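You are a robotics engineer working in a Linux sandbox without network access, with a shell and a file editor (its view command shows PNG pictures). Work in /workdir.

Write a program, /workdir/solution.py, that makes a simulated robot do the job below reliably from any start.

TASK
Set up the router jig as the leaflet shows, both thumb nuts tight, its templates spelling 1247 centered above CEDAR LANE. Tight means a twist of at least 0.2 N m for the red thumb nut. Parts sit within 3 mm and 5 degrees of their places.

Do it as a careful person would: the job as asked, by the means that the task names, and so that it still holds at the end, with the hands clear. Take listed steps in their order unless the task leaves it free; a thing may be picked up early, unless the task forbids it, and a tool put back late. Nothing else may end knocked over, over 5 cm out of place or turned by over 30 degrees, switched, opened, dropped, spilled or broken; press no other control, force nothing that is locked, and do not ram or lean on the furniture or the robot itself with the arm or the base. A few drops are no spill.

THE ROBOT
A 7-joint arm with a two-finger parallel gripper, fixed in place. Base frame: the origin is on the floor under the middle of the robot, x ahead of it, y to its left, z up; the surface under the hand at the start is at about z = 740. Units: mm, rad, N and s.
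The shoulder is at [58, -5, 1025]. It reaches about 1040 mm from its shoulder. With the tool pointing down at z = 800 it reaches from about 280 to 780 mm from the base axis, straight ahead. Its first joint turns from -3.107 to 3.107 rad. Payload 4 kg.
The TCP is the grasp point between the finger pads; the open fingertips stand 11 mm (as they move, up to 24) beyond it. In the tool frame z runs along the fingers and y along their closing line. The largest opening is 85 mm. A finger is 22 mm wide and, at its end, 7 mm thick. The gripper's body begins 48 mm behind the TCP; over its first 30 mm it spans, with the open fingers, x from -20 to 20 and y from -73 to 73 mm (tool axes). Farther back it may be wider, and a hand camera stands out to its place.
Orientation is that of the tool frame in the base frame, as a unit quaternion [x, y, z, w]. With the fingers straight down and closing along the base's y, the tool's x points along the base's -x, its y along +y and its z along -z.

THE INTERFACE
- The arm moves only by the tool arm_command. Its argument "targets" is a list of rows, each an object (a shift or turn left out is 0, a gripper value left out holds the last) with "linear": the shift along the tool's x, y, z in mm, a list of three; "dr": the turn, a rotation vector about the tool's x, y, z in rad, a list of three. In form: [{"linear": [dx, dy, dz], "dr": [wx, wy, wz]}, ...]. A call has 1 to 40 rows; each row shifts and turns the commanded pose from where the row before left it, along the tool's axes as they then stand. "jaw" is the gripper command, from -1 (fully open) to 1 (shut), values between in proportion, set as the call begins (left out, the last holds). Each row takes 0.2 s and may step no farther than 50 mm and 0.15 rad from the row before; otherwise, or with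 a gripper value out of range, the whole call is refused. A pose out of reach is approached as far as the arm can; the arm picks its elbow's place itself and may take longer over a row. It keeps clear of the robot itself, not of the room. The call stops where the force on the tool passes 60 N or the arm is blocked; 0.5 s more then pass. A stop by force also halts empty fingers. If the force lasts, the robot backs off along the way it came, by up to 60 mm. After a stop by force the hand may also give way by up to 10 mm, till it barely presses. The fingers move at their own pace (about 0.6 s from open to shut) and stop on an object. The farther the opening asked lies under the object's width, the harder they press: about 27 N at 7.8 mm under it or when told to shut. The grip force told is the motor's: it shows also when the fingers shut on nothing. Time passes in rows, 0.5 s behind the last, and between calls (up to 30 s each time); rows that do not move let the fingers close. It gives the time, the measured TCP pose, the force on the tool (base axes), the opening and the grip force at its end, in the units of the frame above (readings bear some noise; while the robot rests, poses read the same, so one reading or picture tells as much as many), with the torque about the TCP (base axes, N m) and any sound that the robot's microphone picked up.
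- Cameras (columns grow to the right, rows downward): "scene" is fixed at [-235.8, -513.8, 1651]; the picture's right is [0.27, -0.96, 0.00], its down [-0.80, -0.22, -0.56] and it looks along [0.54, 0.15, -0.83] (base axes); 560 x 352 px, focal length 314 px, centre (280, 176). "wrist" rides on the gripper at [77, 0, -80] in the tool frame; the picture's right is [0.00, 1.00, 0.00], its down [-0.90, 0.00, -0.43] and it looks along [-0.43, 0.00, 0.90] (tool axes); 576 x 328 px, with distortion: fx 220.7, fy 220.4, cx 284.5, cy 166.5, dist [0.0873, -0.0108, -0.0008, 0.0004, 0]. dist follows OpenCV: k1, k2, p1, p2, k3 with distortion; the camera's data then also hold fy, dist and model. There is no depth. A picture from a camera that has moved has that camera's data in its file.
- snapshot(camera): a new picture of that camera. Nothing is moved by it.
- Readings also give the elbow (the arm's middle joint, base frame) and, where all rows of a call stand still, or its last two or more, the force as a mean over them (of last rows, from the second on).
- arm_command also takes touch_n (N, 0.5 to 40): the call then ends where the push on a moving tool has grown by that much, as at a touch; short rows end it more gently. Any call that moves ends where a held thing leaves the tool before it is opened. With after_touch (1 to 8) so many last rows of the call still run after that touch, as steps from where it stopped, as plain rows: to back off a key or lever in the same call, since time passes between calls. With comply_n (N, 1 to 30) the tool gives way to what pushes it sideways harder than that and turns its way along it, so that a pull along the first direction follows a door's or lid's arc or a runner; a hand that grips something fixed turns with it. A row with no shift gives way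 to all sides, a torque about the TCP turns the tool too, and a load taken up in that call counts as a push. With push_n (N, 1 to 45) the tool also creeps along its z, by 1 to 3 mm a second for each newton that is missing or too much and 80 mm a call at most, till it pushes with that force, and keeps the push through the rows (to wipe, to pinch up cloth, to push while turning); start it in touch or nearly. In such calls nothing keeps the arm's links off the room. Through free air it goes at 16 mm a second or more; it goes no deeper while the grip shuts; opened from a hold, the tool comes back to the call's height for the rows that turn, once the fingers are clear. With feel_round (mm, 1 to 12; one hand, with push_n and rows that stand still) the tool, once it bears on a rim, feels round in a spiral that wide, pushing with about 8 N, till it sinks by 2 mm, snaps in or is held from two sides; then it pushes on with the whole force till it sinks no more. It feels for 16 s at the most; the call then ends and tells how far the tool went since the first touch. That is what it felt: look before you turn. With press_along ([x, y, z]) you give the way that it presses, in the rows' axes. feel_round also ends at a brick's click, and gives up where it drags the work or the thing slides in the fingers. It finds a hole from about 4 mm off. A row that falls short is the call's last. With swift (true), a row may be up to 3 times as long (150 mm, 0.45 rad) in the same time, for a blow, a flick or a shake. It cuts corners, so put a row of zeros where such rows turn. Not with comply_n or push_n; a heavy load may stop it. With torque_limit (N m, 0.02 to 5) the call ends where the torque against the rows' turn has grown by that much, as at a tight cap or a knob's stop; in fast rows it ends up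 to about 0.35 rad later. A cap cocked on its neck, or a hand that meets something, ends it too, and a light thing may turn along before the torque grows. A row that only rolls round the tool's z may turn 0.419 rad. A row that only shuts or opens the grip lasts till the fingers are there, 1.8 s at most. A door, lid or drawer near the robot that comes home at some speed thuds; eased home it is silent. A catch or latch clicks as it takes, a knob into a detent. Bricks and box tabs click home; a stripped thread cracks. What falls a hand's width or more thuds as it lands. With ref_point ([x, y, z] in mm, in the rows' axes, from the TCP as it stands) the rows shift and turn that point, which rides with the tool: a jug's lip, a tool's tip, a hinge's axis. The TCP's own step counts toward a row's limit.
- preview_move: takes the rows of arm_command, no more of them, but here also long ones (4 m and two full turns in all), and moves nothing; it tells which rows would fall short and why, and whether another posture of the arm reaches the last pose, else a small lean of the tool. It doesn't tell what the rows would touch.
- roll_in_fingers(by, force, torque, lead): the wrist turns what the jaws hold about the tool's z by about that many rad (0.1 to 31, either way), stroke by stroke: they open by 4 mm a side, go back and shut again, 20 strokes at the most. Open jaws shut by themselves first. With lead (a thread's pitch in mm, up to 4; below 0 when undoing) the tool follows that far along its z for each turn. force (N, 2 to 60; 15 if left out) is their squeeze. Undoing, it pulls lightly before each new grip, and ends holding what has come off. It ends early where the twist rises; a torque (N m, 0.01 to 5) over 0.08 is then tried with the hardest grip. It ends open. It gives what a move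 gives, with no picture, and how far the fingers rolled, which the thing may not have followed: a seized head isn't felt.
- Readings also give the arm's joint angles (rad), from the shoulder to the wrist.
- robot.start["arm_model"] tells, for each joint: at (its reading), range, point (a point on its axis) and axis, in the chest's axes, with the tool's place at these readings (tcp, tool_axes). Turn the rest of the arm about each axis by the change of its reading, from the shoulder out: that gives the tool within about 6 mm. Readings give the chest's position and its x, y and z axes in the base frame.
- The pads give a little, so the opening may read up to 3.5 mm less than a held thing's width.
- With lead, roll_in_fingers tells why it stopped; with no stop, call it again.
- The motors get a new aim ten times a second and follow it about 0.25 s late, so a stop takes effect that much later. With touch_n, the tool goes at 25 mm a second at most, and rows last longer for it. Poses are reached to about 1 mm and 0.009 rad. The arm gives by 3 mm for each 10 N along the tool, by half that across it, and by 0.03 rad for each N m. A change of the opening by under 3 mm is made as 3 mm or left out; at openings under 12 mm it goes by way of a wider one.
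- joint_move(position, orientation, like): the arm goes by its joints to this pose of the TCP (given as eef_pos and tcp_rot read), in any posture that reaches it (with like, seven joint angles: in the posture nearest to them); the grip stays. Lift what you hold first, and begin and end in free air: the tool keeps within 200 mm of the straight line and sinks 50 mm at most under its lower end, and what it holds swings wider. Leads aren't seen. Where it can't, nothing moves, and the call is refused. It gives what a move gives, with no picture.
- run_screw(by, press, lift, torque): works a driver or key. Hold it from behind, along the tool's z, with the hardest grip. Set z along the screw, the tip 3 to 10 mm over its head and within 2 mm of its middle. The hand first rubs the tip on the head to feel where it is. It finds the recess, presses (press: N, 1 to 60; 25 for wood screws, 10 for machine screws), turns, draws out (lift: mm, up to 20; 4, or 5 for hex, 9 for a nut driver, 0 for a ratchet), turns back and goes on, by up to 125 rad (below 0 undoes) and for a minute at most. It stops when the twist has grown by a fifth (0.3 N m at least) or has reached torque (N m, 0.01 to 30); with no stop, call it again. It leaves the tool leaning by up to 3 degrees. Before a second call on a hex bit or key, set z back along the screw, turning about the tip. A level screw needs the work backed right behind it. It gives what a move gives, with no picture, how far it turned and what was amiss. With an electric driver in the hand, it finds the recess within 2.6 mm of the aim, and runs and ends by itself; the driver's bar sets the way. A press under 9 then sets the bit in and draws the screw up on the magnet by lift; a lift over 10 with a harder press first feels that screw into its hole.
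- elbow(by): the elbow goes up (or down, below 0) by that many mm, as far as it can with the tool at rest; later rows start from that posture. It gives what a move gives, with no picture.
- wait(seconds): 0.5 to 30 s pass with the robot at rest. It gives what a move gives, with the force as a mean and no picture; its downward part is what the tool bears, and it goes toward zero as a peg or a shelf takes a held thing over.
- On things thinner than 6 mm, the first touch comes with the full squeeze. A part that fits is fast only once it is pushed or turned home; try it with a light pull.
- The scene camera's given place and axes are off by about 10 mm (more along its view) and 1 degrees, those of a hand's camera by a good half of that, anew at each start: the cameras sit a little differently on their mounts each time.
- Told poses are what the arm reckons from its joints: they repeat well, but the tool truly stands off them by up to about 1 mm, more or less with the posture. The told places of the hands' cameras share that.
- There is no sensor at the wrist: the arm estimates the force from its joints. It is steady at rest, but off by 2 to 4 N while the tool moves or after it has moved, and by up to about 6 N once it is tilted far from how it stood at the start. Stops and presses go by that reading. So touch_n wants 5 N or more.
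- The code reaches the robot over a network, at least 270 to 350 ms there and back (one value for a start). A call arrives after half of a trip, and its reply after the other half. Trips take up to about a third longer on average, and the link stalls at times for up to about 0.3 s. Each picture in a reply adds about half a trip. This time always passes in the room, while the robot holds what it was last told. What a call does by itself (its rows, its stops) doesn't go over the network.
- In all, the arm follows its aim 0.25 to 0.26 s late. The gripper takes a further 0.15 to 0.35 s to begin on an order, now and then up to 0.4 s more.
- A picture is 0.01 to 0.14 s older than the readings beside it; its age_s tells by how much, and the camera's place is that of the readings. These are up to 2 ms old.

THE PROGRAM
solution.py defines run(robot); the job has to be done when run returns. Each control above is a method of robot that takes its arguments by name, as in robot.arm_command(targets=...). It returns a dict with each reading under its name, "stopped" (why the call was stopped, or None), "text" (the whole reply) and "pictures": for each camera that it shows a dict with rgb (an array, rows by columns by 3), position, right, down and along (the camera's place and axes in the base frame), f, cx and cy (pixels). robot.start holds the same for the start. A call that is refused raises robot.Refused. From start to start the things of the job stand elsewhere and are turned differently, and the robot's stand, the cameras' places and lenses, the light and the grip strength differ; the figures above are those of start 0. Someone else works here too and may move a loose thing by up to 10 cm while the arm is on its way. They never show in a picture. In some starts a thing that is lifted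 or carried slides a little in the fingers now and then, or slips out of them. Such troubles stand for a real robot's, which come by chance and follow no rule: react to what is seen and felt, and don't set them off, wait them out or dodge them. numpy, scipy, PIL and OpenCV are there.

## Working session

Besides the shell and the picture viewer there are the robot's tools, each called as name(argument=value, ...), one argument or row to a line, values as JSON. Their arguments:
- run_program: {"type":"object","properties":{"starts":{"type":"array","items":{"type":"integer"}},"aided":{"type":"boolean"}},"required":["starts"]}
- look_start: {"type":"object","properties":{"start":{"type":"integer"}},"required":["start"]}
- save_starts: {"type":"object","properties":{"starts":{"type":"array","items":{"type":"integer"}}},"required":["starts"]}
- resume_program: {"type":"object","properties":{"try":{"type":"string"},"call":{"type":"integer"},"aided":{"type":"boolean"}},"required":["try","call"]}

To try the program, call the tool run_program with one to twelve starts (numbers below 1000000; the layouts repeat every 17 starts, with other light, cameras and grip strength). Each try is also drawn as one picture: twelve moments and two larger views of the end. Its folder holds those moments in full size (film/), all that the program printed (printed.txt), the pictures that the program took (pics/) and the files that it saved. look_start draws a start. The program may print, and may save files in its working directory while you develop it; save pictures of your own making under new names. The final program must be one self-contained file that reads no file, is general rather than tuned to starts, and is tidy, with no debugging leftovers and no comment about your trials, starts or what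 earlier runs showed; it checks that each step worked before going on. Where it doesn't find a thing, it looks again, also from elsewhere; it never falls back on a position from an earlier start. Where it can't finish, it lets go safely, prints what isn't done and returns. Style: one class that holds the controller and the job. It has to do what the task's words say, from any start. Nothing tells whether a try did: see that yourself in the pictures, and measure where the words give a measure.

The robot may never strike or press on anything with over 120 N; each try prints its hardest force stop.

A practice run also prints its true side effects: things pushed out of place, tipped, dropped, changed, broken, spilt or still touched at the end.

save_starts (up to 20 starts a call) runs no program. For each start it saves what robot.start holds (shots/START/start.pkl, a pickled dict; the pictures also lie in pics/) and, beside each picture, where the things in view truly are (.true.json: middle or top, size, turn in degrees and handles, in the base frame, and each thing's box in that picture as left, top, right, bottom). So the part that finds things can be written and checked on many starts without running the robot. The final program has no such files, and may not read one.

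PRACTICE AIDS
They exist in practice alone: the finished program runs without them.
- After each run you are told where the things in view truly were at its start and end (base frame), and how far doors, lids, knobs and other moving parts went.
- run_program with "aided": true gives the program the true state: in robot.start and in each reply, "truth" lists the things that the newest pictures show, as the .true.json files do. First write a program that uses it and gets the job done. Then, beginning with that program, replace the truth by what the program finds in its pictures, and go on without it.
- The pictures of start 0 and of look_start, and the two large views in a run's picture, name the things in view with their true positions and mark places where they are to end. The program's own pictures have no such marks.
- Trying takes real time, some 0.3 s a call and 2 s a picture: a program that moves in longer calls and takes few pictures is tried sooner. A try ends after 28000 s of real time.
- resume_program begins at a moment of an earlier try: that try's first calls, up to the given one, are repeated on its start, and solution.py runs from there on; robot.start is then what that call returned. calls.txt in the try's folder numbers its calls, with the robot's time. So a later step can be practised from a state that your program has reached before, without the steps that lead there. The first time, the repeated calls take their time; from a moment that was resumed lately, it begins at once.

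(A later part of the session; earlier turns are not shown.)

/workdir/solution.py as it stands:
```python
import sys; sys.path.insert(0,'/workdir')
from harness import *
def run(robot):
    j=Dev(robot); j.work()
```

```bash
cd /workdir && cat src/d_move.py
```

```text
    # -------------------------------------------------------------------------------------- moving

    def call(self, control, **arguments):
        """Use one of the robot's controls; gives why it stopped, if it did."""
        self.state = getattr(self.robot, control)(**arguments)
        return self.state["stopped"]

    def tool(self):
        return frame(self.state["eef_pos"], Rotation.from_quat(self.state["tcp_rot"]).as_matrix())

    def bearing(self, pose):
        """The direction in which a pose lies from the arm's first joint, and its distance."""
        offset = (pose[:3, 3] - self.chest - self.arm["point"][0])[:2]
        return np.arctan2(offset[1], offset[0]), norm(offset)

    def chain(self, angles):
        """The tool's pose at these joint angles, and how each joint moves it."""
        moved, axes, points = frame(self.chest), [], []
        for axis, point, angle in zip(np.array(self.arm["axis"]), self.arm["point"], angles - self.arm["at"]):
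            axes.append(moved[:3, :3] @ axis)
            points.append(carry(moved, point))
            moved = moved @ frame(point, axis * angle) @ frame(np.negative(point))
        tool = moved @ frame(self.arm["tcp"], squared_up(self.arm["tool_axes"]))
        return tool, np.c_[np.cross(axes, tool[:3, 3] - points), axes]

    def posture(self, pose):
        """The joint angles that reach a pose with the elbow up, and how far they stay from their limits."""
        bearing = self.bearing(pose)[0]
        angles = np.array([bearing, 0.6, 0, 1.5, 0, 1.0, wrap(yaw_of(pose) - bearing)])
        free, scale = [0, 1, 3, 4, 5, 6], np.array([1, 1, 1, 300, 300, 300.0])
        for _ in range(30):
            tool, slopes = self.chain(angles)
            miss, slopes = np.r_[pose[:3, 3] - tool[:3, 3], turn_of(pose @ inverse(tool))] * scale, slopes[free] * scale
            if norm(miss) < 0.5:
                angles[6] = wrap(angles[6])
                low, high = np.transpose(self.arm["range"])
                return angles, min(*(angles - low), *(high - angles), angles[3] - 0.16)
            step = np.linalg.solve(slopes @ slopes.T + 25 * np.eye(6), slopes @ miss)
            angles[free] += step * min(1, 0.5 / np.abs(step).max())
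        return angles, -1.0

    def near_leaflet(self, pose):
        x, y, z = carry(inverse(self.jig) @ pose, hand_points(WIDE_OPEN)).T
        return np.any((np.abs(x) < 260) & (y > 120 + 0.65 * (z + JIG_HEIGHT)))

    def overhang(self, pose, opening=WIDE_OPEN):
        """How far the hand reaches out past the ends of the bench."""
        return max(0.0, np.abs(carry(inverse(self.jig) @ pose, hand_points(opening))[:, 0]).max() - SPAN)

    def within_reach(self, pose):
        return not self.near_leaflet(pose) and self.posture(pose)[1] > 0.06

    def follow(self, poses, **options):
        """Move the tool through the poses, a row each; gives why it stopped, if it did."""
        for first in range(0, len(poses), 40):
            rows = []
            for pose in poses[first:first + 40]:
                step = inverse(self.aim) @ pose
                rows.append({"linear": step[:3, 3].tolist(), "dr": turn_of(step).tolist()})
                self.aim = frame(pose[:3, 3], squared_up(pose[:3, :3].T))
            stopped = self.call("arm_command", targets=rows, **options)
            if stopped or gap(self.aim, self.tool()) > 8:
                self.aim = self.tool()
                return stopped or "the arm fell short"
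        return None

    def move(self, poses, **options):
        """Follow poses through free air."""
        stopped = self.follow(poses, **options)
        if stopped:
            raise Failed(f"a move was stopped: {stopped}")

    def set_opening(self, opening):
        self.follow([self.aim], jaw=1 - 2 * opening / WIDE_OPEN)

    def clearance(self, pose, opening):
        """How far the hand and what it holds are above the height at which they pass over everything."""
        points = hand_points(round(opening))
        if self.held:
            points = np.vstack([points, corners_of(Record(kind=self.held.kind, pose=self.held.grip))])
        return carry(pose, points)[:, 2].min() - self.jig[2, 3] - CRUISE

    def inward(self, pose):
        """The way from a pose to the near edge of the bed, where the arm reaches well and nothing stands."""
        way = (carry(self.jig, (0, -100, 0)) - pose[:3, 3]) * (1, 1, 0)
        return way / max(norm(way), 100)

    def raised(self, pose, opening, clearance=0.0):
        """The pose lifted to that clearance, and drawn in as far as the arm needs to reach it."""
        lifted = nudged(pose, (0, 0, max(0.0, clearance - self.clearance(pose, opening))))
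        drawn = (nudged(lifted, shift * self.inward(pose)) for shift in range(0, 150, 6))
        return next((pose for pose in drawn if self.posture(pose)[1] > 0.03), lifted)

    def travel(self, goal, opening=None):
        """Go up, across and down to the goal; empty fingers take the given opening once they are up."""
        jaw = {"jaw": 1 - 2 * opening / WIDE_OPEN} if opening and abs(opening - self.state["width"]) > 2 else {}
        narrowest = min(self.state["width"], opening or WIDE_OPEN)
        start, end = self.raised(self.aim, narrowest), self.raised(goal, narrowest)
        turns = self.posture(end)[0] - self.state["joint angles"]
        across = between(start, end, 35)
        straight = (gap(start, end) < 300 and np.abs(turns[[0, 2, 4, 6]]).max() < 0.45
                    and not any(self.near_leaflet(pose) for pose in across[:-1]))
        first, last = (start, end) if straight else self.swing_ends(start, end, narrowest)
        up, down = route(self.aim, start, first), route(last, end, goal)
        if up and (jaw or not straight):
            self.move(up[:-1])
            up = []
        if straight:
            self.move(up + across + [end] * bool(down) + down[:-1], **jaw)
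        else:
            self.go_by_joints(last)
            if down or jaw:
                self.move(down[:-1] or [goal], **jaw)

    def swing_ends(self, start, end, opening):
        """Where a move by joints has to begin and end to pass leaflet and furniture and not to sag onto anything."""
        for back in (0, 40, 80, 130, 200):
            ends = [self.raised(nudged(pose, back * self.inward(pose)), opening) for pose in (start, end)]
            first = self.posture(ends[0])[0] if back else self.state["joint angles"]
            way = [self.chain(angles)[0] for angles in np.linspace(first, self.posture(ends[1])[0], 12)]
            if not any(self.near_leaflet(pose) or self.overhang(pose) for pose in way[1:-1]):
                break
        heights = [self.clearance(pose, opening) for pose in way]
        sag = (np.linspace(heights[0], heights[-1], 12) - heights).max()
        return [self.raised(pose, opening, sag) for pose in ends]

    def go_by_joints(self, goal):
        first, last = self.state["joint angles"], self.posture(goal)[0]
        try:
            stopped = self.call("joint_move", position=goal[:3, 3].tolist(), like=last.tolist(),
                                orientation=Rotation.from_matrix(goal[:3, :3]).as_quat().tolist())
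        except self.robot.Refused:
            way = np.linspace(first, last, int(np.abs(last - first).sum() / 0.05) + 3)[1:-1]
            stopped = self.follow([self.chain(angles)[0] for angles in way] + [goal])
        self.aim = self.tool() if stopped else goal
        if stopped:
            raise Failed(f"a move was stopped: {stopped}")

    def settle(self, goal, arm, tolerance):
        """Bring the tool to the goal so that points at that arm from it are within tolerance, as seen from above.

        The robot ends each move a little off and ignores very short ones, so it goes aside and comes anew.
        """
        turn_errors, shift_errors = [], []
        for _ in range(20):
            turn, shift = turn_of(self.tool() @ inverse(goal)), self.tool()[:3, 3] - goal[:3, 3]
            if abs(turn[2]) * arm > tolerance or norm(turn) > 0.012:
                turn_errors.append(turn_of(self.tool() @ inverse(self.aim)))
                turned = nudged(goal, turn=-np.sum(turn_errors, 0) / (len(turn_errors) + 2))
                aside = nudged(turned, turn=(0, 0, 0.025))
                self.move(between(self.aim, aside, 10) + [aside, turned])
            elif norm(shift[:2]) > tolerance or abs(shift[2]) > 1.5:
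                shift_errors.append(self.tool()[:3, 3] - self.aim[:3, 3])
                shifted = frame(goal[:3, 3] - np.sum(shift_errors, 0) / (len(shift_errors) + 2), self.aim[:3, :3])
                self.move([nudged(shifted, aside) for aside in ((4, 0, 2), (4, 0, 2), (0, 4, 2), (0, 4, 2), (0, 0, 0))])
            else:
                return

    # ------------------------------------------------------------------------------------- looking

    def snapshot(self):
        reply = self.robot.snapshot(camera="wrist")
        return self.view_of(reply["pictures"]["wrist"], self.state["width"])

    def look(self, point, height, heading, lean=0.2, back=0.0):
        """A view from that height over a point, or from as near as the arm gets.

        The camera is on the hand's side toward heading and stands back along that line; lean lifts it.
        """
        for shift, turn in product((0, 40, 80, 130, 200), (0, np.pi, np.pi / 2, -np.pi / 2)):
            turned = flat(yaw=heading + turn) @ FINGERS_DOWN @ frame(turn=(0, lean, 0))
            place = carry(flat(*point, heading + turn), (back, 0, height)) + shift * self.inward(frame(point))
            goal = frame(place - carry(turned, (self.mount @ self.mount_error)[:3, 3]), turned[:3, :3])
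            goal = nudged(goal, (0, 0, max(0.0, -self.clearance(goal, WIDE_OPEN))))
            if self.within_reach(goal) and not self.overhang(goal):
                self.travel(goal, WIDE_OPEN)
                return self.snapshot()
        raise Failed("a place to look from is out of reach")

    def look_over(self, x, y, z, height, heading, **options):
        """The same, for a point and heading in the jig's frame."""
        return self.look(carry(self.jig, (x, y, z)), height, yaw_of(self.jig) + heading, **options)

    def note(self, views, *levels):
        """Bring the list of loose parts up to date with the views."""
        def plain(point):
            return any(self.in_sight(view, point + [(8, 8, 0), (8, -8, 0), (-8, 8, 0), (-8, -8, 0)]).all()
                       and norm((point - self.eye(view)[:3, 3])[:2]) < 0.8 * (self.eye(view)[2, 3] - point[2])
                       for view in views)

        found = [part for part in self.find_parts(views, levels or (self.table + 20, self.table + 55))
                 if not any(self.alike(part, other) and part.sign == other.sign for other in self.placed)]
        parts = found + [old for old in self.loose if not any(self.alike(old, part) for part in found)
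                         and (on_edge(old.pose) or not all(plain(hole) for hole in holes_of(old)))]
        self.loose = [part for k, part in enumerate(parts)
                      if self.count(parts[:k] + self.placed, [part.kind]) < STOCK.get(part.kind, np.inf)]

    def look_twice(self, part, height, turn=0.0):
        """Views from over the two halves of a rail, or from over either side of a smaller part."""
        if part.kind in RAILS:
            half, turn = np.array([110, 45 * on_edge(part.pose), 0]), turn + np.pi / 2
            points = carry(flat(*part.pose[:3, 3], yaw_of(part.pose)), [-half, half])
        else:
            points = carry(flat(*part.pose[:3, 3], self.bearing(part.pose)[0]), [(0, -45, 0), (0, 45, 0)])
        heading = yaw_of(self.aim) + wrap(2 * (yaw_of(part.pose) + turn - yaw_of(self.aim))) / 2
        return [self.look(point, height, heading, back=15)
                for point in sorted(points, key=lambda point: norm(point - self.aim[:3, 3]))]

    def look_around(self, part):
        """See where a part has got to."""
        self.lost.add(part.sign)
        views = self.look_twice(part, FAR)
        self.note(views)
        if part.kind in RAILS and self.count(self.loose + self.placed, [part.kind]) < STOCK[part.kind]:
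            self.loose += self.find_fallen_rail(part, views)

    def find_jig(self):
        """Find the bed, first where the scene camera shows it and then all around."""
        scene = self.set_balance(self.view_of(self.robot.snapshot(camera="scene")["pictures"]["scene"]))
        around = [flat(yaw=turn) @ flat(450, 0, TABLE_Z + JIG_HEIGHT, -np.pi / 2) for turn in (0, -.8, -1.6, .8, 1.6)]
        for guess in [self.find_bed(scene)[1]] + around:
            for _ in range(2):
                self.jig = guess
                match, guess = self.find_bed(self.set_balance(self.look_over(0, 0, 0, FAR + 40, np.pi / 2)))
                if match < 0.5:
                    break
                if gap(guess, self.jig) < 100:
                    self.jig = guess
                    return
        raise Failed("the jig is nowhere to be seen")

    def sight_bed(self, rise=0):
        """The bed's rough pose, from above it, and close views of its two ends."""
        overview = self.look_over(0, 0, rise, FAR + 40, np.pi / 2)
        rough = max((self.fit("bed", guess, [overview], (12, 8, 5, 3, 2), LEVEL)
                     for guess in (self.jig, self.find_bed(overview)[1])), key=lambda fitted: fitted.match).pose
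        return rough, [self.look(carry(rough, (x, 0, rise)), NEAR, yaw_of(rough) + heading)
                       for x, heading in ((POST_X, np.pi), (-POST_X, np.pi), (-POST_X, 0), (POST_X, 0))]

    def check_jig(self):
        """See whether the bed has slid; if so, the parts on it have gone along."""
        fitted = self.fit("bed", *self.sight_bed(), spread=LEVEL)
        slide, ends = fitted.pose @ inverse(self.jig), carry(self.jig, [(-POST_X, 0, 0), (POST_X, 0, 0)])
        if fitted.sure and norm((carry(slide, ends) - ends)[:, :2]).max() > 0.7:
            self.jig = fitted.pose
            for part in self.placed:
                part.pose = slide @ part.pose
        self.jig_in_doubt = False

    def survey(self, rise):
        """Find the jig, calibrate the hand camera over the templates, and list the loose parts.

        All views are taken rise higher than usual.
        """
        self.mount_error, self.calibrated, self.table = np.eye(4), False, TABLE_Z
        self.find_jig()
        views, wide = [], []
        for side in (-1, 1):
            out, x, z = np.pi * (side < 0), side * 365, rise - 20
            wide += [self.look_over(side * far, y, z, FAR, out) for far, y in ((190, -150), (340, -80), (470, -20))]
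            views += [wide[-2], self.look_over(x, -65, z, 230, np.pi / 2 - side * 0.6, lean=0.6, back=-40),
                      self.look_over(x, -65, z, NEAR, np.pi / 2, lean=-0.1, back=50),
                      self.look_over(side * 335, -65, z, 190, out + np.pi)]
        marks = self.calibrate(views)
        self.jig, ends = self.sight_bed(rise)
        self.refine_mount(marks + [Record(kind="bed", pose=self.jig, views=ends)], (5, 3, 2), (2, 1.5), (1.5,))
        fitted = self.fit("bed", self.jig, ends, spread=LEVEL)
        if fitted.score < 0.6:
            raise Failed("the bed is not where it seemed to be")
        self.jig = fitted.pose
        self.note(wide + views[1:4] + views[5:], self.table + 21)
```

```bash
cd /workdir && cat src/e_job.py src/z_run.py
```

```text
    # --------------------------------------------------------------------------- choosing a grip

    def room(self, points, others):
        """The least distance from the points to the table, the bed and the other parts."""
        least = points[:, 2].min() - self.table + 3
        for other in others + [Record(kind="bed", pose=self.jig)]:
            local, boxes = carry(inverse(other.pose), points), BOXES[other.kind]
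            local = local[np.all((local > boxes[:, 0].min(0) - 6) & (local < boxes[:, 1].max(0) + 6), 1), None]
            if len(local):
                least = min(least, np.maximum(boxes[:, 0] - local, local - boxes[:, 1]).max(-1).min())
        return least

    def wrist_turn(self, tool, other):
        """How far the wrist turns between two poses of the tool."""
        return abs(wrap(yaw_of(tool) - self.bearing(tool)[0]) - wrap(yaw_of(other) - self.bearing(other)[0]))

    def best_end(self, part, way, places, others):
        """Of the places, the handiest to which a grip can bring a part among the others, and its cost."""
        hold, options = inverse(uprighted(between_pads(inverse(way.hold), part.kind), part.kind)), []
        for place in places:
            tool = place @ hold
            swing = norm(turn_of(place @ inverse(part.pose))) if part.kind in RAILS else 0.0
            cost = 0.25 * self.wrist_turn(part.pose @ way.hold, tool) + 3 * swing
            options.append((cost + 0.2 * abs(wrap(yaw_of(tool) - self.bearing(tool)[0])), place, tool))
        for cost, place, tool in sorted(options, key=lambda option: option[0]):
            if self.within_reach(tool) and self.within_reach(nudged(tool, (0, 0, 40))):
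                if self.room(carry(tool, hand_points(way.width + 7)), others) > 0.5:
                    return cost, place
        return DETOUR, None

    def plan(self, part, target):
        """Choose a grip, and the pose to bring the part to; none if it has to be set aside and taken anew."""
        places = [target @ flat(yaw=turn) for turn in like_turns(part.kind)]
        others = [other for other in self.loose + self.placed if other is not part and gap(other.pose, part.pose) < 350]
        best = Record(cost=np.inf)
        for way in sorted(ways_to_grip(part), key=lambda way: way.cost):
            if way.cost > best.cost:
                break
            tool = part.pose @ way.hold
            failures = sum(gap(tool, tried) < 30 and abs(tool[:3, 1] @ tried[:3, 1]) > 0.9 for tried in self.blocked)
            way.cost += (0.8 * (GRIP_DEPTH - way.depth) + 0.25 * self.wrist_turn(self.aim, tool)
                         + 0.2 * self.overhang(tool @ frame((0, 0, -HOVER)), way.opening) + 5 * failures)
            if way.cost > best.cost or way.depth < 3:
                continue
            way.cost += 3 * max(0.0, 2 - self.room(carry(tool, hand_points(way.opening)), others))
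            if way.cost < best.cost and self.within_reach(tool) and self.within_reach(tool @ frame((0, 0, -HOVER))):
                extra, way.target = (0.0, None) if way.aside else self.best_end(part, way, places, self.placed)
                way.cost += extra + 4 * max(0.0, 0.25 - self.posture(tool)[1])
                best = min(best, way, key=lambda option: option.cost)
        if best.cost == np.inf:
            raise Failed("the arm does not reach it")
        return best

    # ---------------------------------------------------------------------------- handling a part

    def find(self, step):
        """The nearest loose part for a step; if none is known the bench is searched, and again from elsewhere."""
        def known():
            return [part for part in self.loose if (part.sign or part.kind) == (step.sign or step.kind)]

        views, stops = [], [(x, y + shift, -20, height, heading)
                            for shift, height, heading in ((0, FAR, np.pi / 2), (-40, 200, 0))
                            for y, way in ((-150, 1), (30, -1), (-280, 1)) for x in way * np.linspace(-480, 480, 9)]
        while stops and not known():
            with suppress(*self.troubles):
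                views = views[-4 * (step.kind in RAILS) or len(views):] + [self.look_over(*stops.pop(0))]
                self.note(views)
        return min(known(), key=lambda part: gap(part.pose, self.jig @ step.place), default=None)

    def shows(self, part, fitted, view):
        """Whether it is the part that has been fitted."""
        if part.kind == "clamp bar":  # any long edge may pass for one of its own
            return fitted.sure and fitted.shares[HOLE] > 0.3
        return fitted.sure and (not part.sign or self.read_glyph(part.kind, fitted.pose, view)[1] == part.sign)

    def locate(self, part):
        """Measure a loose part from two sides, and its neighbours with it; if it is gone, see where it has got to."""
        for height, turn in ((NEAR, 0), (NEAR + 30, np.pi / 2)):
            views = self.look_twice(part, height, turn)
            fitted = self.measure(part.kind, part.pose, views)
            if self.shows(part, fitted, views[-1]):
                part.pose = fitted.pose
                self.note(views, part.pose[2, 3])
                self.loose = [other for other in self.loose
                              if not (self.alike(other, part) and other.sign == part.sign)] + [part]
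                return
        self.loose = [other for other in self.loose if other is not part]
        self.look_around(part)
        raise Failed("it is no longer where it was")

    def check_place(self, step):
        """See whether a part has fallen onto its pegs, which fill its holes and so hide it from a search."""
        part = Record(kind=step.kind, sign=step.sign, pose=self.jig @ step.place)
        if step.kind != "thumb nut" and not any(self.alike(other, part) for other in self.loose):
            views = self.look_twice(part, NEAR)
            fitted = self.measure(part.kind, part.pose, views)
            part.pose = fitted.pose
            if self.shows(part, fitted, views[-1]) and self.colour_share(part.kind, part.pose, views) > 0.8:
                self.loose.append(part)

    def approach(self, part, way):
        """Bring the open fingers round a part, after a last look at it."""
        self.travel(part.pose @ way.hold @ frame((0, 0, -HOVER)), way.opening)
        view = self.snapshot()
        fitted = self.fit(part.kind, part.pose, [view], (6, 4, 3, 2, 1.5), (5, 5, .03, .0003, .0003, .1))
        if self.shows(part, fitted, view):
            part.pose = part.pose if on_edge(part.pose) else fitted.pose
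        elif part is not self.doubted:
            self.doubted = part
            raise Failed("it is not seen under the hand")
        grasp = part.pose @ way.hold
        met = self.follow(between(self.aim, grasp @ frame((0, 0, -THICK - PIN_HEIGHT)), 15), touch_n=2 * TOUCH)
        rest = between(self.aim, nudged(self.aim, grasp[:3, 3] - self.tool()[:3, 3]), 3)
        if met or self.follow(rest, touch_n=TOUCH):
            short = gap(self.tool(), grasp)
            self.follow(between(self.aim, self.aim @ frame((0, 0, -2))))
            if short > min(3.0, way.depth - 2):
                self.blocked.append(grasp)
                raise Failed("the fingers met something")

    def pick(self, part, way):
        """Grip the part round which the fingers stand, and lift it a little."""
        self.set_opening(0)
        if not -4 < self.state["width"] - way.width < 2.5:
            self.set_opening(way.opening)
            self.blocked.append(self.aim)
            raise Failed("the fingers did not close on it")
        grip = between_pads(inverse(self.tool()) @ part.pose, part.kind)
        self.held = Record(kind=part.kind, sign=part.sign, grip=grip, way=way)
        self.loose = [other for other in self.loose if other is not part]
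        if not way.aside:
            self.vacated.append(flat(*part.pose[:3, 3], yaw_of(part.pose)))
        self.move(between(self.aim, nudged(self.aim, (0, 0, 15)), 5))

    def in_hand(self):
        """The held part, where it is now."""
        return Record(kind=self.held.kind, sign=self.held.sign, pose=self.tool() @ self.held.grip)

    def holding(self):
        return self.state["width"] > self.held.way.width - 4

    def check_grip(self):
        """See how the held part lies in the fingers; it can pivot and slide in them, but not upward."""
        if not self.holding():
            raise Failed("it slipped out of the fingers")
        held, view = self.held, self.snapshot()
        for sag in (2, .01):
            spread = (1, .5, sag / 3, .0003, .05, .0003) if held.kind == "thumb nut" else (3, .5, sag, .0003, .05, .005)
            fitted = self.fit(held.kind, view.tool @ held.grip, [view], (8, 5, 3, 2, 1.5), spread)
            if fitted.pose[2, 3] < (view.tool @ held.grip)[2, 3] + 0.3:
                break
        if not fitted.sure:
            raise Failed("it is not seen in the fingers")
        held.grip = between_pads(inverse(view.tool) @ fitted.pose, held.kind, 0.5)

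    def release(self):
        """Open the fingers and lift them off the part; gives the part."""
        part, width, self.held = self.in_hand(), self.held.way.width, None
        self.loose.append(part)
        self.set_opening(width + 7)
        self.move(between(self.aim, nudged(self.aim @ frame((0, 0, -20)), (0, 0, 20)), 10))
        return part

    def lower(self, depth):
        """Go down that far, or till something is touched."""
        self.follow(between(self.aim, nudged(self.aim, (0, 0, -depth)), 2.5), touch_n=TOUCH)

    def set_aside(self):
        """Lay the held part down where a part has lain before and there is room, or else between the bed's posts."""
        held, others = self.held, self.loose + self.placed
        lanes = [(self.jig @ flat(0, y, THICK), 4) for y in (-42, -30)]
        for spot, margin in [(spot, 14) for spot in self.vacated] + lanes:
            margins = skin(BOXES[held.kind][0] + ((-margin, -margin, 5), (margin, margin, 0)), 4)
            places = [spot @ flat(yaw=turn) for turn in (like_turns(held.kind) if held.kind in RAILS else ANY_TURN)]
            places = [place for place in places if self.room(carry(place, margins), others) > 0
                      and (held.kind != "back" or self.can_turn_over(place, self.loose))]
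            way = Record(hold=inverse(held.grip), width=held.way.width)
            place = self.best_end(self.in_hand(), way, places, others)[1]
            if place is not None:
                self.travel(place @ flat(z=20) @ inverse(uprighted(held.grip, held.kind)))
                self.lower(place[2, 3] + 20 - THICK - self.table)
                return self.release()
        raise Failed("there is no room to put it down")

    def can_turn_over(self, pose, others):
        tools = [pose @ leaning(height, lean) for height, lean in product((10, 45), STROKE)]
        return all(self.within_reach(tool) and self.room(carry(tool, hand_points(64)), others + self.placed) > 2
                   for tool in tools)

    def turn_over(self, part):
        """Turn a template face up where it lies, in two strokes by way of its long edge."""
        self.locate(part)
        others = [other for other in self.loose if other is not part]
        spot = max((part.pose, part.pose @ HALF_TURN), key=lambda pose: self.can_turn_over(pose, others))
        breadth, length = SHAPES[part.kind].size
        way = Record(width=length, opening=length + 8, depth=GRIP_DEPTH, aside=True)
        for height in (THICK / 2, breadth / 2):
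            self.travel(spot @ leaning(height + 30, STROKE[0]), way.opening)
            self.lower(30)
            self.pick(part, way)
            self.move(between(self.aim, spot @ leaning(40, STROKE[1])))
            self.lower(31)
            part = self.release()
        self.look_around(part)

    def draw_in(self):
        """Shift a part on which the fingers have little hold to a freer place close by, nearer the robot."""
        part, others = self.in_hand(), self.loose + self.placed
        top = carry(part.pose, skin(BOXES[part.kind][0] * (1, 1, 0), 6)) - (0, 0, 15)

        def merit(shift):
            room = min(self.room(top + share * shift, others) for share in (0.5, 1))
            reached = self.within_reach(nudged(self.aim, shift))
            return min(room, 6) + 0.1 * shift @ self.inward(part.pose) + 50 * reached

        self.move(between(self.aim, nudged(self.aim, max(ring((0, 0), 40, 12)[0], key=merit)), 5))
        self.lower(self.in_hand().pose[2, 3] - THICK - self.table)
        self.release()

    def recover(self):
        """Put down what is still in the fingers, or see where it fell."""
        if not self.holding():
            part, self.held = self.in_hand(), None
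            self.look_around(part)
        elif self.held.way.depth < FIRM_DEPTH:
            self.draw_in()
        elif self.held.kind == "back":
            self.turn_over(self.set_aside())
        else:
            self.set_aside()

    # ---------------------------------------------------------------------------- fitting the parts

    def line_up(self, target, entry):
        """Hold the part just over the pegs that it is to go on, whose tops are entry above its underside."""
        over = target @ flat(z=entry + 5)
        self.travel(over @ inverse(self.held.grip))
        self.check_grip()
        self.settle(over @ inverse(self.held.grip), np.abs(SHAPES[self.held.kind].holes).max(), 0.35)

    def feel_round(self, width):
        """Press down lightly and feel about for a way in."""
        self.call("arm_command", targets=[{}] * 10, push_n=10, feel_round=width,
                  press_along=(-self.tool()[2, :3]).tolist())
        self.aim, self.jig_in_doubt = self.tool(), True

    def insert(self, target, entry, slack):
        """Lower the held part onto its pegs, feeling for them where it catches."""
        def left():
            return self.in_hand().pose[2, 3] - target[2, 3]

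        self.line_up(target, entry)
        sunk, widths = np.inf, [2, 2, 3, 4]
        while widths:
            before = left()
            self.lower(before + 0.5) if sunk > 2 else self.feel_round(widths.pop(0))
            if left() > slack or not self.holding():
                self.check_grip()
            if left() < slack:
                return self.release()
            sunk = before - left()
        self.move(between(self.aim, target @ flat(z=entry + 20) @ inverse(self.held.grip), 3))
        self.check_grip()
        raise Failed("it does not go onto its pegs")

    def sits(self, part, step, slack):
        """Whether a part is seen to lie the right way round with its holes on their pegs, and not too high."""
        holes = np.array([(*hole, 0) for hole in SHAPES[part.kind].holes])
        on_seat = inverse(self.jig @ step.place) @ part.pose
        offsets = [carry(on_seat @ flat(yaw=turn), holes) - holes for turn in like_turns(part.kind)]
        return part.pose[2, 2] > 0.9 and any(norm(offset[:, :2]).max() < step.play and -5 < offset[:, 2].min()
                                             and offset[:, 2].max() < slack + 1 for offset in offsets)

    def bring(self, step, slack):
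        """Get a part onto its pegs, and look to see that it is; what goes wrong on the way is done over."""
        trouble = None
        for _ in range(20):
            try:
                if self.held:
                    self.recover()
                if self.jig_in_doubt:
                    self.check_jig()
                if trouble:
                    self.check_place(step)
                part = self.find(step)
                if part is None:
                    trouble = "it is nowhere to be seen"
                    break
                self.locate(part)
                if part.kind == step.kind and self.sits(part, step, slack):
                    return part
                way = self.plan(part, self.jig @ step.place)
                self.approach(part, way)
                self.pick(part, way)
                if way.target is not None:
                    self.insert(way.target, step.entry, slack)
            except self.troubles as reason:
                trouble = reason
        raise Failed(trouble or "it does not sit on its pegs")

    def turn_nut(self, nut):
        """Run a nut down its stud and give it a last twist with the hardest grip; gives whether it resisted."""
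        width = 2 * NUT_RADIUS
        height = self.jig[2, 3] + RAIL_TOP + THICK + 4 + fingertip(width)
        grasp = flat(*nut.pose[:2, 3], height, self.bearing(nut.pose)[0]) @ FINGERS_DOWN
        self.travel(grasp, width + 12)
        self.jig_in_doubt = True
        for _ in range(4):
            self.settle(grasp, NUT_RADIUS, 0.5)
            stopped = self.call("roll_in_fingers", by=15, lead=THREAD_PITCH, torque=TIGHT)
            self.aim = self.tool()
            grasp = frame(grasp[:3, 3], self.aim[:3, :3])
            if stopped:
                break
        self.set_opening(0)
        resisted = self.follow([self.aim @ flat(yaw=turn) for turn in np.arange(1, 13) * 0.04], torque_limit=0.25)
        self.set_opening(width + 12)
        self.move(between(self.aim, nudged(self.aim, (0, 0, 40)), 10))
        return any("torque" in reason or "N m" in reason for reason in (stopped, resisted) if reason)

    def screw_on(self, step):
        """Set a nut on its stud and turn it till it is tight and seen to be down on its bar."""
        tight = False
        for _ in range(5):
            nut = self.bring(step, THREAD_LENGTH + SLACK)
            if tight and self.sits(nut, step, SLACK):
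                return nut
            with suppress(*self.troubles):
                tight = self.turn_nut(nut)
        raise Failed("it does not get tight")

    def install(self, step):
        step.part = self.screw_on(step) if step.kind == "thumb nut" else self.bring(step, SLACK)
        self.loose = [other for other in self.loose if other is not step.part]
        self.placed.append(step.part)
        self.blocked = []

    # -------------------------------------------------------------------------------------- the job

    @staticmethod
    def steps():
        """The parts in the leaflet's order: each one's place, and how far its pegs stand above its underside."""
        def step(kind, x, y, z, peg_top, yaw=0.0, sign=None):
            return Record(kind=kind, sign=sign, place=flat(x, y, z, yaw), part=None,
                          entry=peg_top - z + SHAPES[kind].thick, play=6 if kind == "thumb nut" else 2)

        return ([step("wide rail", 0, 0, RAIL_TOP, STUD_TOP)]
                + [step("narrow rail", 0, y, RAIL_TOP, DOWEL_TOP) for y in (POST_Y, -POST_Y)]
                + [step("clamp bar", x, 0, RAIL_TOP + THICK, STUD_TOP, np.pi / 2) for x in (-POST_X, POST_X)]
                + [step("thumb nut", x, 0, RAIL_TOP + THICK + NUT_HEIGHT, STUD_TOP) for x in (-POST_X, POST_X)]
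                + [step("digit" if sign.isdigit() else "letter", x, row * (POST_Y + PIN_Y) / 2, RAIL_TOP + THICK,
                        RAIL_TOP + THICK, sign=sign)
                   for word, row, first in WORDS for sign, x in zip(word, COLUMNS[first:])])

    def check_all(self, steps):
        """Look over the templates once more; one that does not sit is done again."""
        views = [self.look_over(x, 0, RAIL_TOP, NEAR + 30, np.pi / 2) for x in (-140, -50, 50, 140)]
        for step in steps:
            if step.sign:
                nearest = sorted(views, key=lambda view: gap(self.eye(view), step.part.pose))[:2]
                fitted = self.measure(step.kind, step.part.pose, nearest)
                if not (fitted.sure and self.sits(Record(kind=step.kind, pose=fitted.pose), step, SLACK)):
                    self.placed = [other for other in self.placed if other is not step.part]
                    self.loose.append(step.part)
                    step.part = None
                    self.install(step)

    def stand_clear(self):
        """Put down whatever is held, and lift the hand away."""
        if self.held and self.holding():
            with suppress(*self.troubles):
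                self.set_aside()
        if self.held and self.holding():
            with suppress(*self.troubles):
                self.lower(self.aim[2, 3] - self.table)
                self.release()
        self.follow(between(self.aim, nudged(self.aim, (0, 0, max(0.0, self.table + 220 - self.aim[2, 3])))))

    def get_bearings(self):
        """Survey the bench, if need be again from other heights."""
        for rise in (0, 30):
            with suppress(*self.troubles):
                return self.survey(rise)
        return self.survey(-15)

    def work(self):
        steps = []
        try:
            self.get_bearings()
            steps = self.steps()
            for step in steps:
                self.install(step)
            self.check_all(steps)
        except self.troubles as trouble:
            left = ", ".join(f"{step.kind} {step.sign or ''}".strip() for step in steps if step.part is None)
            print(f"Stopped, as {trouble}. Not done: {left or ('the last check' if steps else 'the whole job')}.")
        else:
            print("The jig is set up: 1247 above CEDAR LANE, both nuts tight.")
        self.stand_clear()


def run(robot):
    RouterJigJob(robot).work()
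```

```bash
cd /workdir && cp solution.py dev_stub.py && cp job.py solution.py && cat harness.py | head -120 && cat sm.sh res.sh lv.sh && ls
```

```text
"""dev only: logging / recording / checkpoints round the job"""
import pickle,time,os,traceback,copy,gzip
import numpy as np
import job
from job import *
np.set_printoptions(precision=2,suppress=True,linewidth=200)
def tilt_of(pose): return np.arccos(np.clip(pose[2, 2], -1, 1))
def ps(p): return '(%.2f %.2f %.2f y%.2f t%.2f)'%(*p[:3,3],np.degrees(yaw_of(p)),np.degrees(tilt_of(p)))
class Rec:
    def __init__(s,robot,log,record=True):
        s.robot=robot; s.start=robot.start; s.Refused=robot.Refused; s.n=0; s.log=log; s.f=open('rec.pkl','wb') if record else None
        if s.f: pickle.dump(('start',{},robot.start),s.f)
    def __getattr__(s,name):
        def f(**k):
            r=getattr(s.robot,name)(**k); s.n+=1
            if s.f: pickle.dump((name,k,r),s.f); s.f.flush()
            o={a:b for a,b in k.items() if a not in('targets','like','orientation','position')}
            if name=='snapshot': s.log('  #%d snap'%s.n)
            else:
                s.log('  #%d %.0fs %s%s %s -> %s F%s T%s w%.1f q3 %.2f q7 %.2f %s'%(s.n,r['time_s'],name,'[%d]'%len(k['targets']) if 'targets' in k else '',{a:(round(b,2) if isinstance(b,float) else b) for a,b in o.items()} or '',r['eef_pos'],r['contact_force'],r['torque'],r['width'],r['joint angles'][2],r['joint angles'][6],
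                  ''))
                if name not in('arm_command','joint_move') or r['stopped'] or 'push_n' in k or 'sound' in r['text']: s.log('     TEXT',' | '.join(l for l in r['text'].split('\n') if l.split(':')[0] not in KNOWN).replace('; the commanded pose now lies on the row\'s line, as far along as the tool got','').replace('the force on the tool changed by as much as was asked','TOUCH'))
            return r
        return f
KNOWN={"joints allow a turn about the tool's z of",'text','time_s','eef_pos','tcp_rot','contact_force','torque','width','finger_force','joint angles','elbow','chest position','chest axes','pictures','truth'}
class Replay:
    class Refused(Exception): pass
    class End(BaseException): pass
    def __init__(s,run):
        s.f=open(run+'/rec.pkl','rb'); s.start=pickle.load(s.f)[2]
    def __getattr__(s,name):
        def f(**k):
            try: n,kk,r=pickle.load(s.f)
            except EOFError: raise Replay.End('eof')
            if n!=name: raise Replay.End('diverged %s %s'%(n,name))
            return r
        return f
def records(run):
    f=open(run+'/rec.pkl','rb'); out=[]
    while True:
        try: out.append(pickle.load(f))
        except EOFError: return out
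def short(x):
    if isinstance(x,np.ndarray) and x.shape==(4,4): return ps(x)
    if isinstance(x,Record):
        d=vars(x)
        if 'image' in d: return 'view'
        return '<'+' '.join('%s'%short(d[k]) if k in('kind','sign','pose') else '%s=%s'%(k,short(d[k])) for k in ('kind','sign','pose','score','shares','swell','hold','opening','depth','cost','target') if d.get(k) is not None)+'>'
    if isinstance(x,(list,tuple)): return '['+', '.join(short(y) for y in x)+']'
    if isinstance(x,(float,np.floating)): return '%.2f'%x
    return str(x)
class Dev(RouterJigJob):
    depth=0; quiet=0
    def __init__(s,robot,record=True,out='log.txt'):
        s.out=open(out,'w'); s.t0=time.time(); super().__init__(Rec(robot,s.log,record))
    def log(s,*a): print(' '*s.depth+' '.join(map(str,a)),file=s.out,flush=True)
    def checkpoint(s,tag):
        if getattr(s,'nock',0): return
        d={k:v for k,v in vars(s).items() if k not in('robot','out','t0','state','marks','depth','lastm','troubles')}
        pickle.dump(d,open('ck_%d.pkl'%s.robot.n,'wb')); s.log('CHECKPOINT',s.robot.n,tag,'real %.0fs'%(time.time()-s.t0),'cpu %.0fs'%time.process_time())
    @classmethod
    def resume(cls,robot,run,n):
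        s=cls.__new__(cls); s.lost=set(); s.out=open('log.txt','w'); s.t0=time.time(); vars(s).update(pickle.load(open('/workdir/runs/%s/ck_%d.pkl'%(run,n),'rb')))
        s.robot=Rec(robot,s.log); s.troubles=(Failed,robot.Refused); s.robot.n=n; s.state=robot.start; return s
def trace(name,args=True,quiet=False,ck=False,extra=None):
    if not hasattr(RouterJigJob,name): return
    def f(s,*a,**k):
        if ck: s.checkpoint(name+' '+short(a[:2]))
        show=not s.quiet
        if show and name!='fit': s.log('>',name,short(a) if args else '')
        s.depth+=1; s.quiet+=quiet
        try: r=getattr(RouterJigJob,name)(s,*a,**k)
        except Failed as e:
            s.log('FAILED in',name,':',e); raise
        finally: s.depth-=1; s.quiet-=quiet
        if name=='measure': s.lastm=r
        if show and (r is not None or extra): s.log('<',name,a[0] if name=='fit' else '',short(r) if r is not None else '',extra(s) if extra else '')
        return r
    setattr(Dev,name,f)
mnt=lambda s:'mount %s %s table %.2f'%(s.mount_error[:3,3],np.degrees(turn_of(s.mount_error)),s.table)
for n in ('survey','install','check_all','insert','turn_nut','recover'): trace(n,ck=True)
for n in ('find_jig','approach','find','look_around','plan','pick','release','lower','feel_round','fit','find_bed','set_aside','line_up','draw_in','stand_clear','turn_over'): trace(n)
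trace('check_grip',extra=lambda s:'grip '+rpy(FINGERS_DOWN@s.held.grip)+' in jig '+rpy(inverse(s.jig)@s.tool()@s.held.grip))
trace('measure',args=False,quiet=True)
trace('locate',extra=lambda s:' '.join(rpy(inverse(s.jig)@s.lastm.pose).split()))
trace('settle',extra=lambda s:ps(s.tool()))
trace('note',args=False,quiet=True,extra=lambda s:' '.join('%s(%.0f,%.0f,%.0f,t%.0f)'%(p.sign or p.kind[:2],*(inverse(s.jig)@p.pose)[:3,3],np.degrees(tilt_of(p.pose))) for p in s.loose)); trace('calibrate',args=False,quiet=True,extra=mnt); trace('refine_mount',args=False,quiet=True,extra=mnt)
def offline(run,n):
    """job object at checkpoint n with all views of the run (by call number)"""
    R=records('/workdir/runs/'+run); j=RouterJigJob.__new__(RouterJigJob); vars(j).update(pickle.load(open('/workdir/runs/%s/ck_%d.pkl'%(run,n),'rb')))
    j.__dict__.setdefault('balance',np.ones(3,np.float32))
    first=int(open('/workdir/runs/%s/log.txt'%run).read().split('#')[1].split()[0])-1
    V={}; st=R[0][2]
    for i,(name,k,r) in enumerate(R):
        if name=='snapshot':
            if 'wrist' in r['pictures']: V[i+first]=j.view_of(r['pictures']['wrist'],st['width'])
        else: st=r
    j.state=st
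    return j,V
def rpy(p):
    a=Rotation.from_matrix(p[:3,:3]).as_euler('ZYX',degrees=True); return '(%.2f %.2f %.2f yaw %.2f pitch %.2f roll %.2f)'%(*p[:3,3],*a)

def replay(run):
    """rerun the code on the recorded replies, writing checkpoints into the run's folder"""
    os.chdir('/workdir/runs/'+run); j=Dev(Replay('.'),record=False,out='/tmp/replay.txt')
    try: j.work()
    except (Replay.End,Exception) as e: print('ended',repr(e))
    os.chdir('/workdir')
trace('check_jig',extra=lambda s:'jig '+rpy(s.jig))
trace('find_fallen_rail',args=False,quiet=True)
#!/bin/sh
# sm.sh NNN : one-line summary + failures of each run in the batch
cd /workdir/runs
for d in $1_start*; do n=${d#*start}
echo "== $d L$((n%17)) $(grep CHECKPOINT $d/log.txt | tail -1 | cut -d' ' -f2,5,7) sim $(tail -1 $d/calls.txt | cut -d' ' -f2) feel $(grep -c '> feel_round' $d/log.txt) aside $(grep -c '> set_aside' $d/log.txt) around $(grep -c '> look_around' $d/log.txt): $(tail -1 $d/printed.txt | cut -c1-150)"
awk '/CHECKPOINT.*install/{cur=$4" "$5; ck=$2} /^ *#[0-9]/{c=$1} /FAILED/{sub(/^ */,""); sub(/FAILED in [a-z_]* : /,""); k=c; if(k!=last) print "    ck" ck, cur, c, $0; last=k}' $d/log.txt | head -${2:-8}
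done
#!/bin/sh
# res.sh RUN CALL : stub that goes on with the first step whose place is empty
cat > solution.py <<X
import sys; sys.path.insert(0,'/workdir')
from harness import *
def run(robot):
    j=Dev.resume(robot,'$1',$2)
    steps=[s for s in j.steps() if s.kind!='thumb nut' or '$3'=='nut']
    todo=[s for s in steps if not any(gap(p.pose,j.jig@s.place)<8 and p.kind==s.kind for p in j.placed) and (not j.held or (s.kind,s.sign)==(j.held.kind,j.held.sign))]
    try: j.install(todo[0]); print('done',todo[0].kind,todo[0].sign)
    except Exception: traceback.print_exc(file=j.out); traceback.print_exc(limit=-2)
    j.checkpoint('end')
X
#!/bin/sh
# lv.sh RUN FROM TO [width]: log between two call numbers, terse
awk -v a=$2 -v b=$3 '/^ *#[0-9]+ /{c=substr($1,2)+0} c>=a && c<=b' /workdir/runs/$1/log.txt | sed -E "s/^ *//; s/shares=/s/; s/ target=.*//; s/ q3 .*//; s/ T\[[^]]*\]//; s/arm_command/ac/; s/; the commanded pose is now the measured one//; s/'//g" | grep -v -E "^(< note|> note|> measure|< measure|> locate|#[0-9]+ snap|> settle|< settle|> find|> plan|> pick|> approach|> line_up|> check_grip|> insert|> install|CHECKPOINT|> lower|> release|> turn_nut|FAILED in (update|locate|approach|line_up|check_grip))" | cut -c1-${4:-150}
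__pycache__
an.py
cal1.pkl
cal1.py
cal2.py
cases
cases.py
dev.py
dev_stub.py
e1.py
e2.py
e3.py
ed.py
geo.py
glyphs.pkl
harness.py
job.py
job_v1.py
job_v2.py
job_v3.py
lg.sh
lv.sh
m1.py
m2.py
m3.py
m4.py
mk.sh
mkset.py
p1.py
p2.py
p3.py
p4.py
pics
res.sh
runs
sc.py
sheet.py
shots
show.py
sm.sh
solution.py
src
src_v1
src_v2
src_v3
start0
stress.py
stress2.py
stress3.py
sv.py
t1.py
t10.py
t11.py
t12.py
t13.py
t14.py
t15.py
t16.py
t17.py
t18.py
t19.py
t2.py
t20.py
t21.py
t22.py
t23.py
t24.py
t25.py
t26.py
t27.py
t28.py
t29.py
t3.py
t30.py
t31.py
t32.py
t33.py
t34.py
t35.py
t36.py
t37.py
t38.py
t39.py
t4.py
t40.py
t41.py
t42.py
t43.py
t44.py
t45.py
t46.py
t47.py
t48.py
t49.py
t5.py
t50.py
t51.py
t6.py
t7.py
t8.py
t9.py
tl.py
v
```

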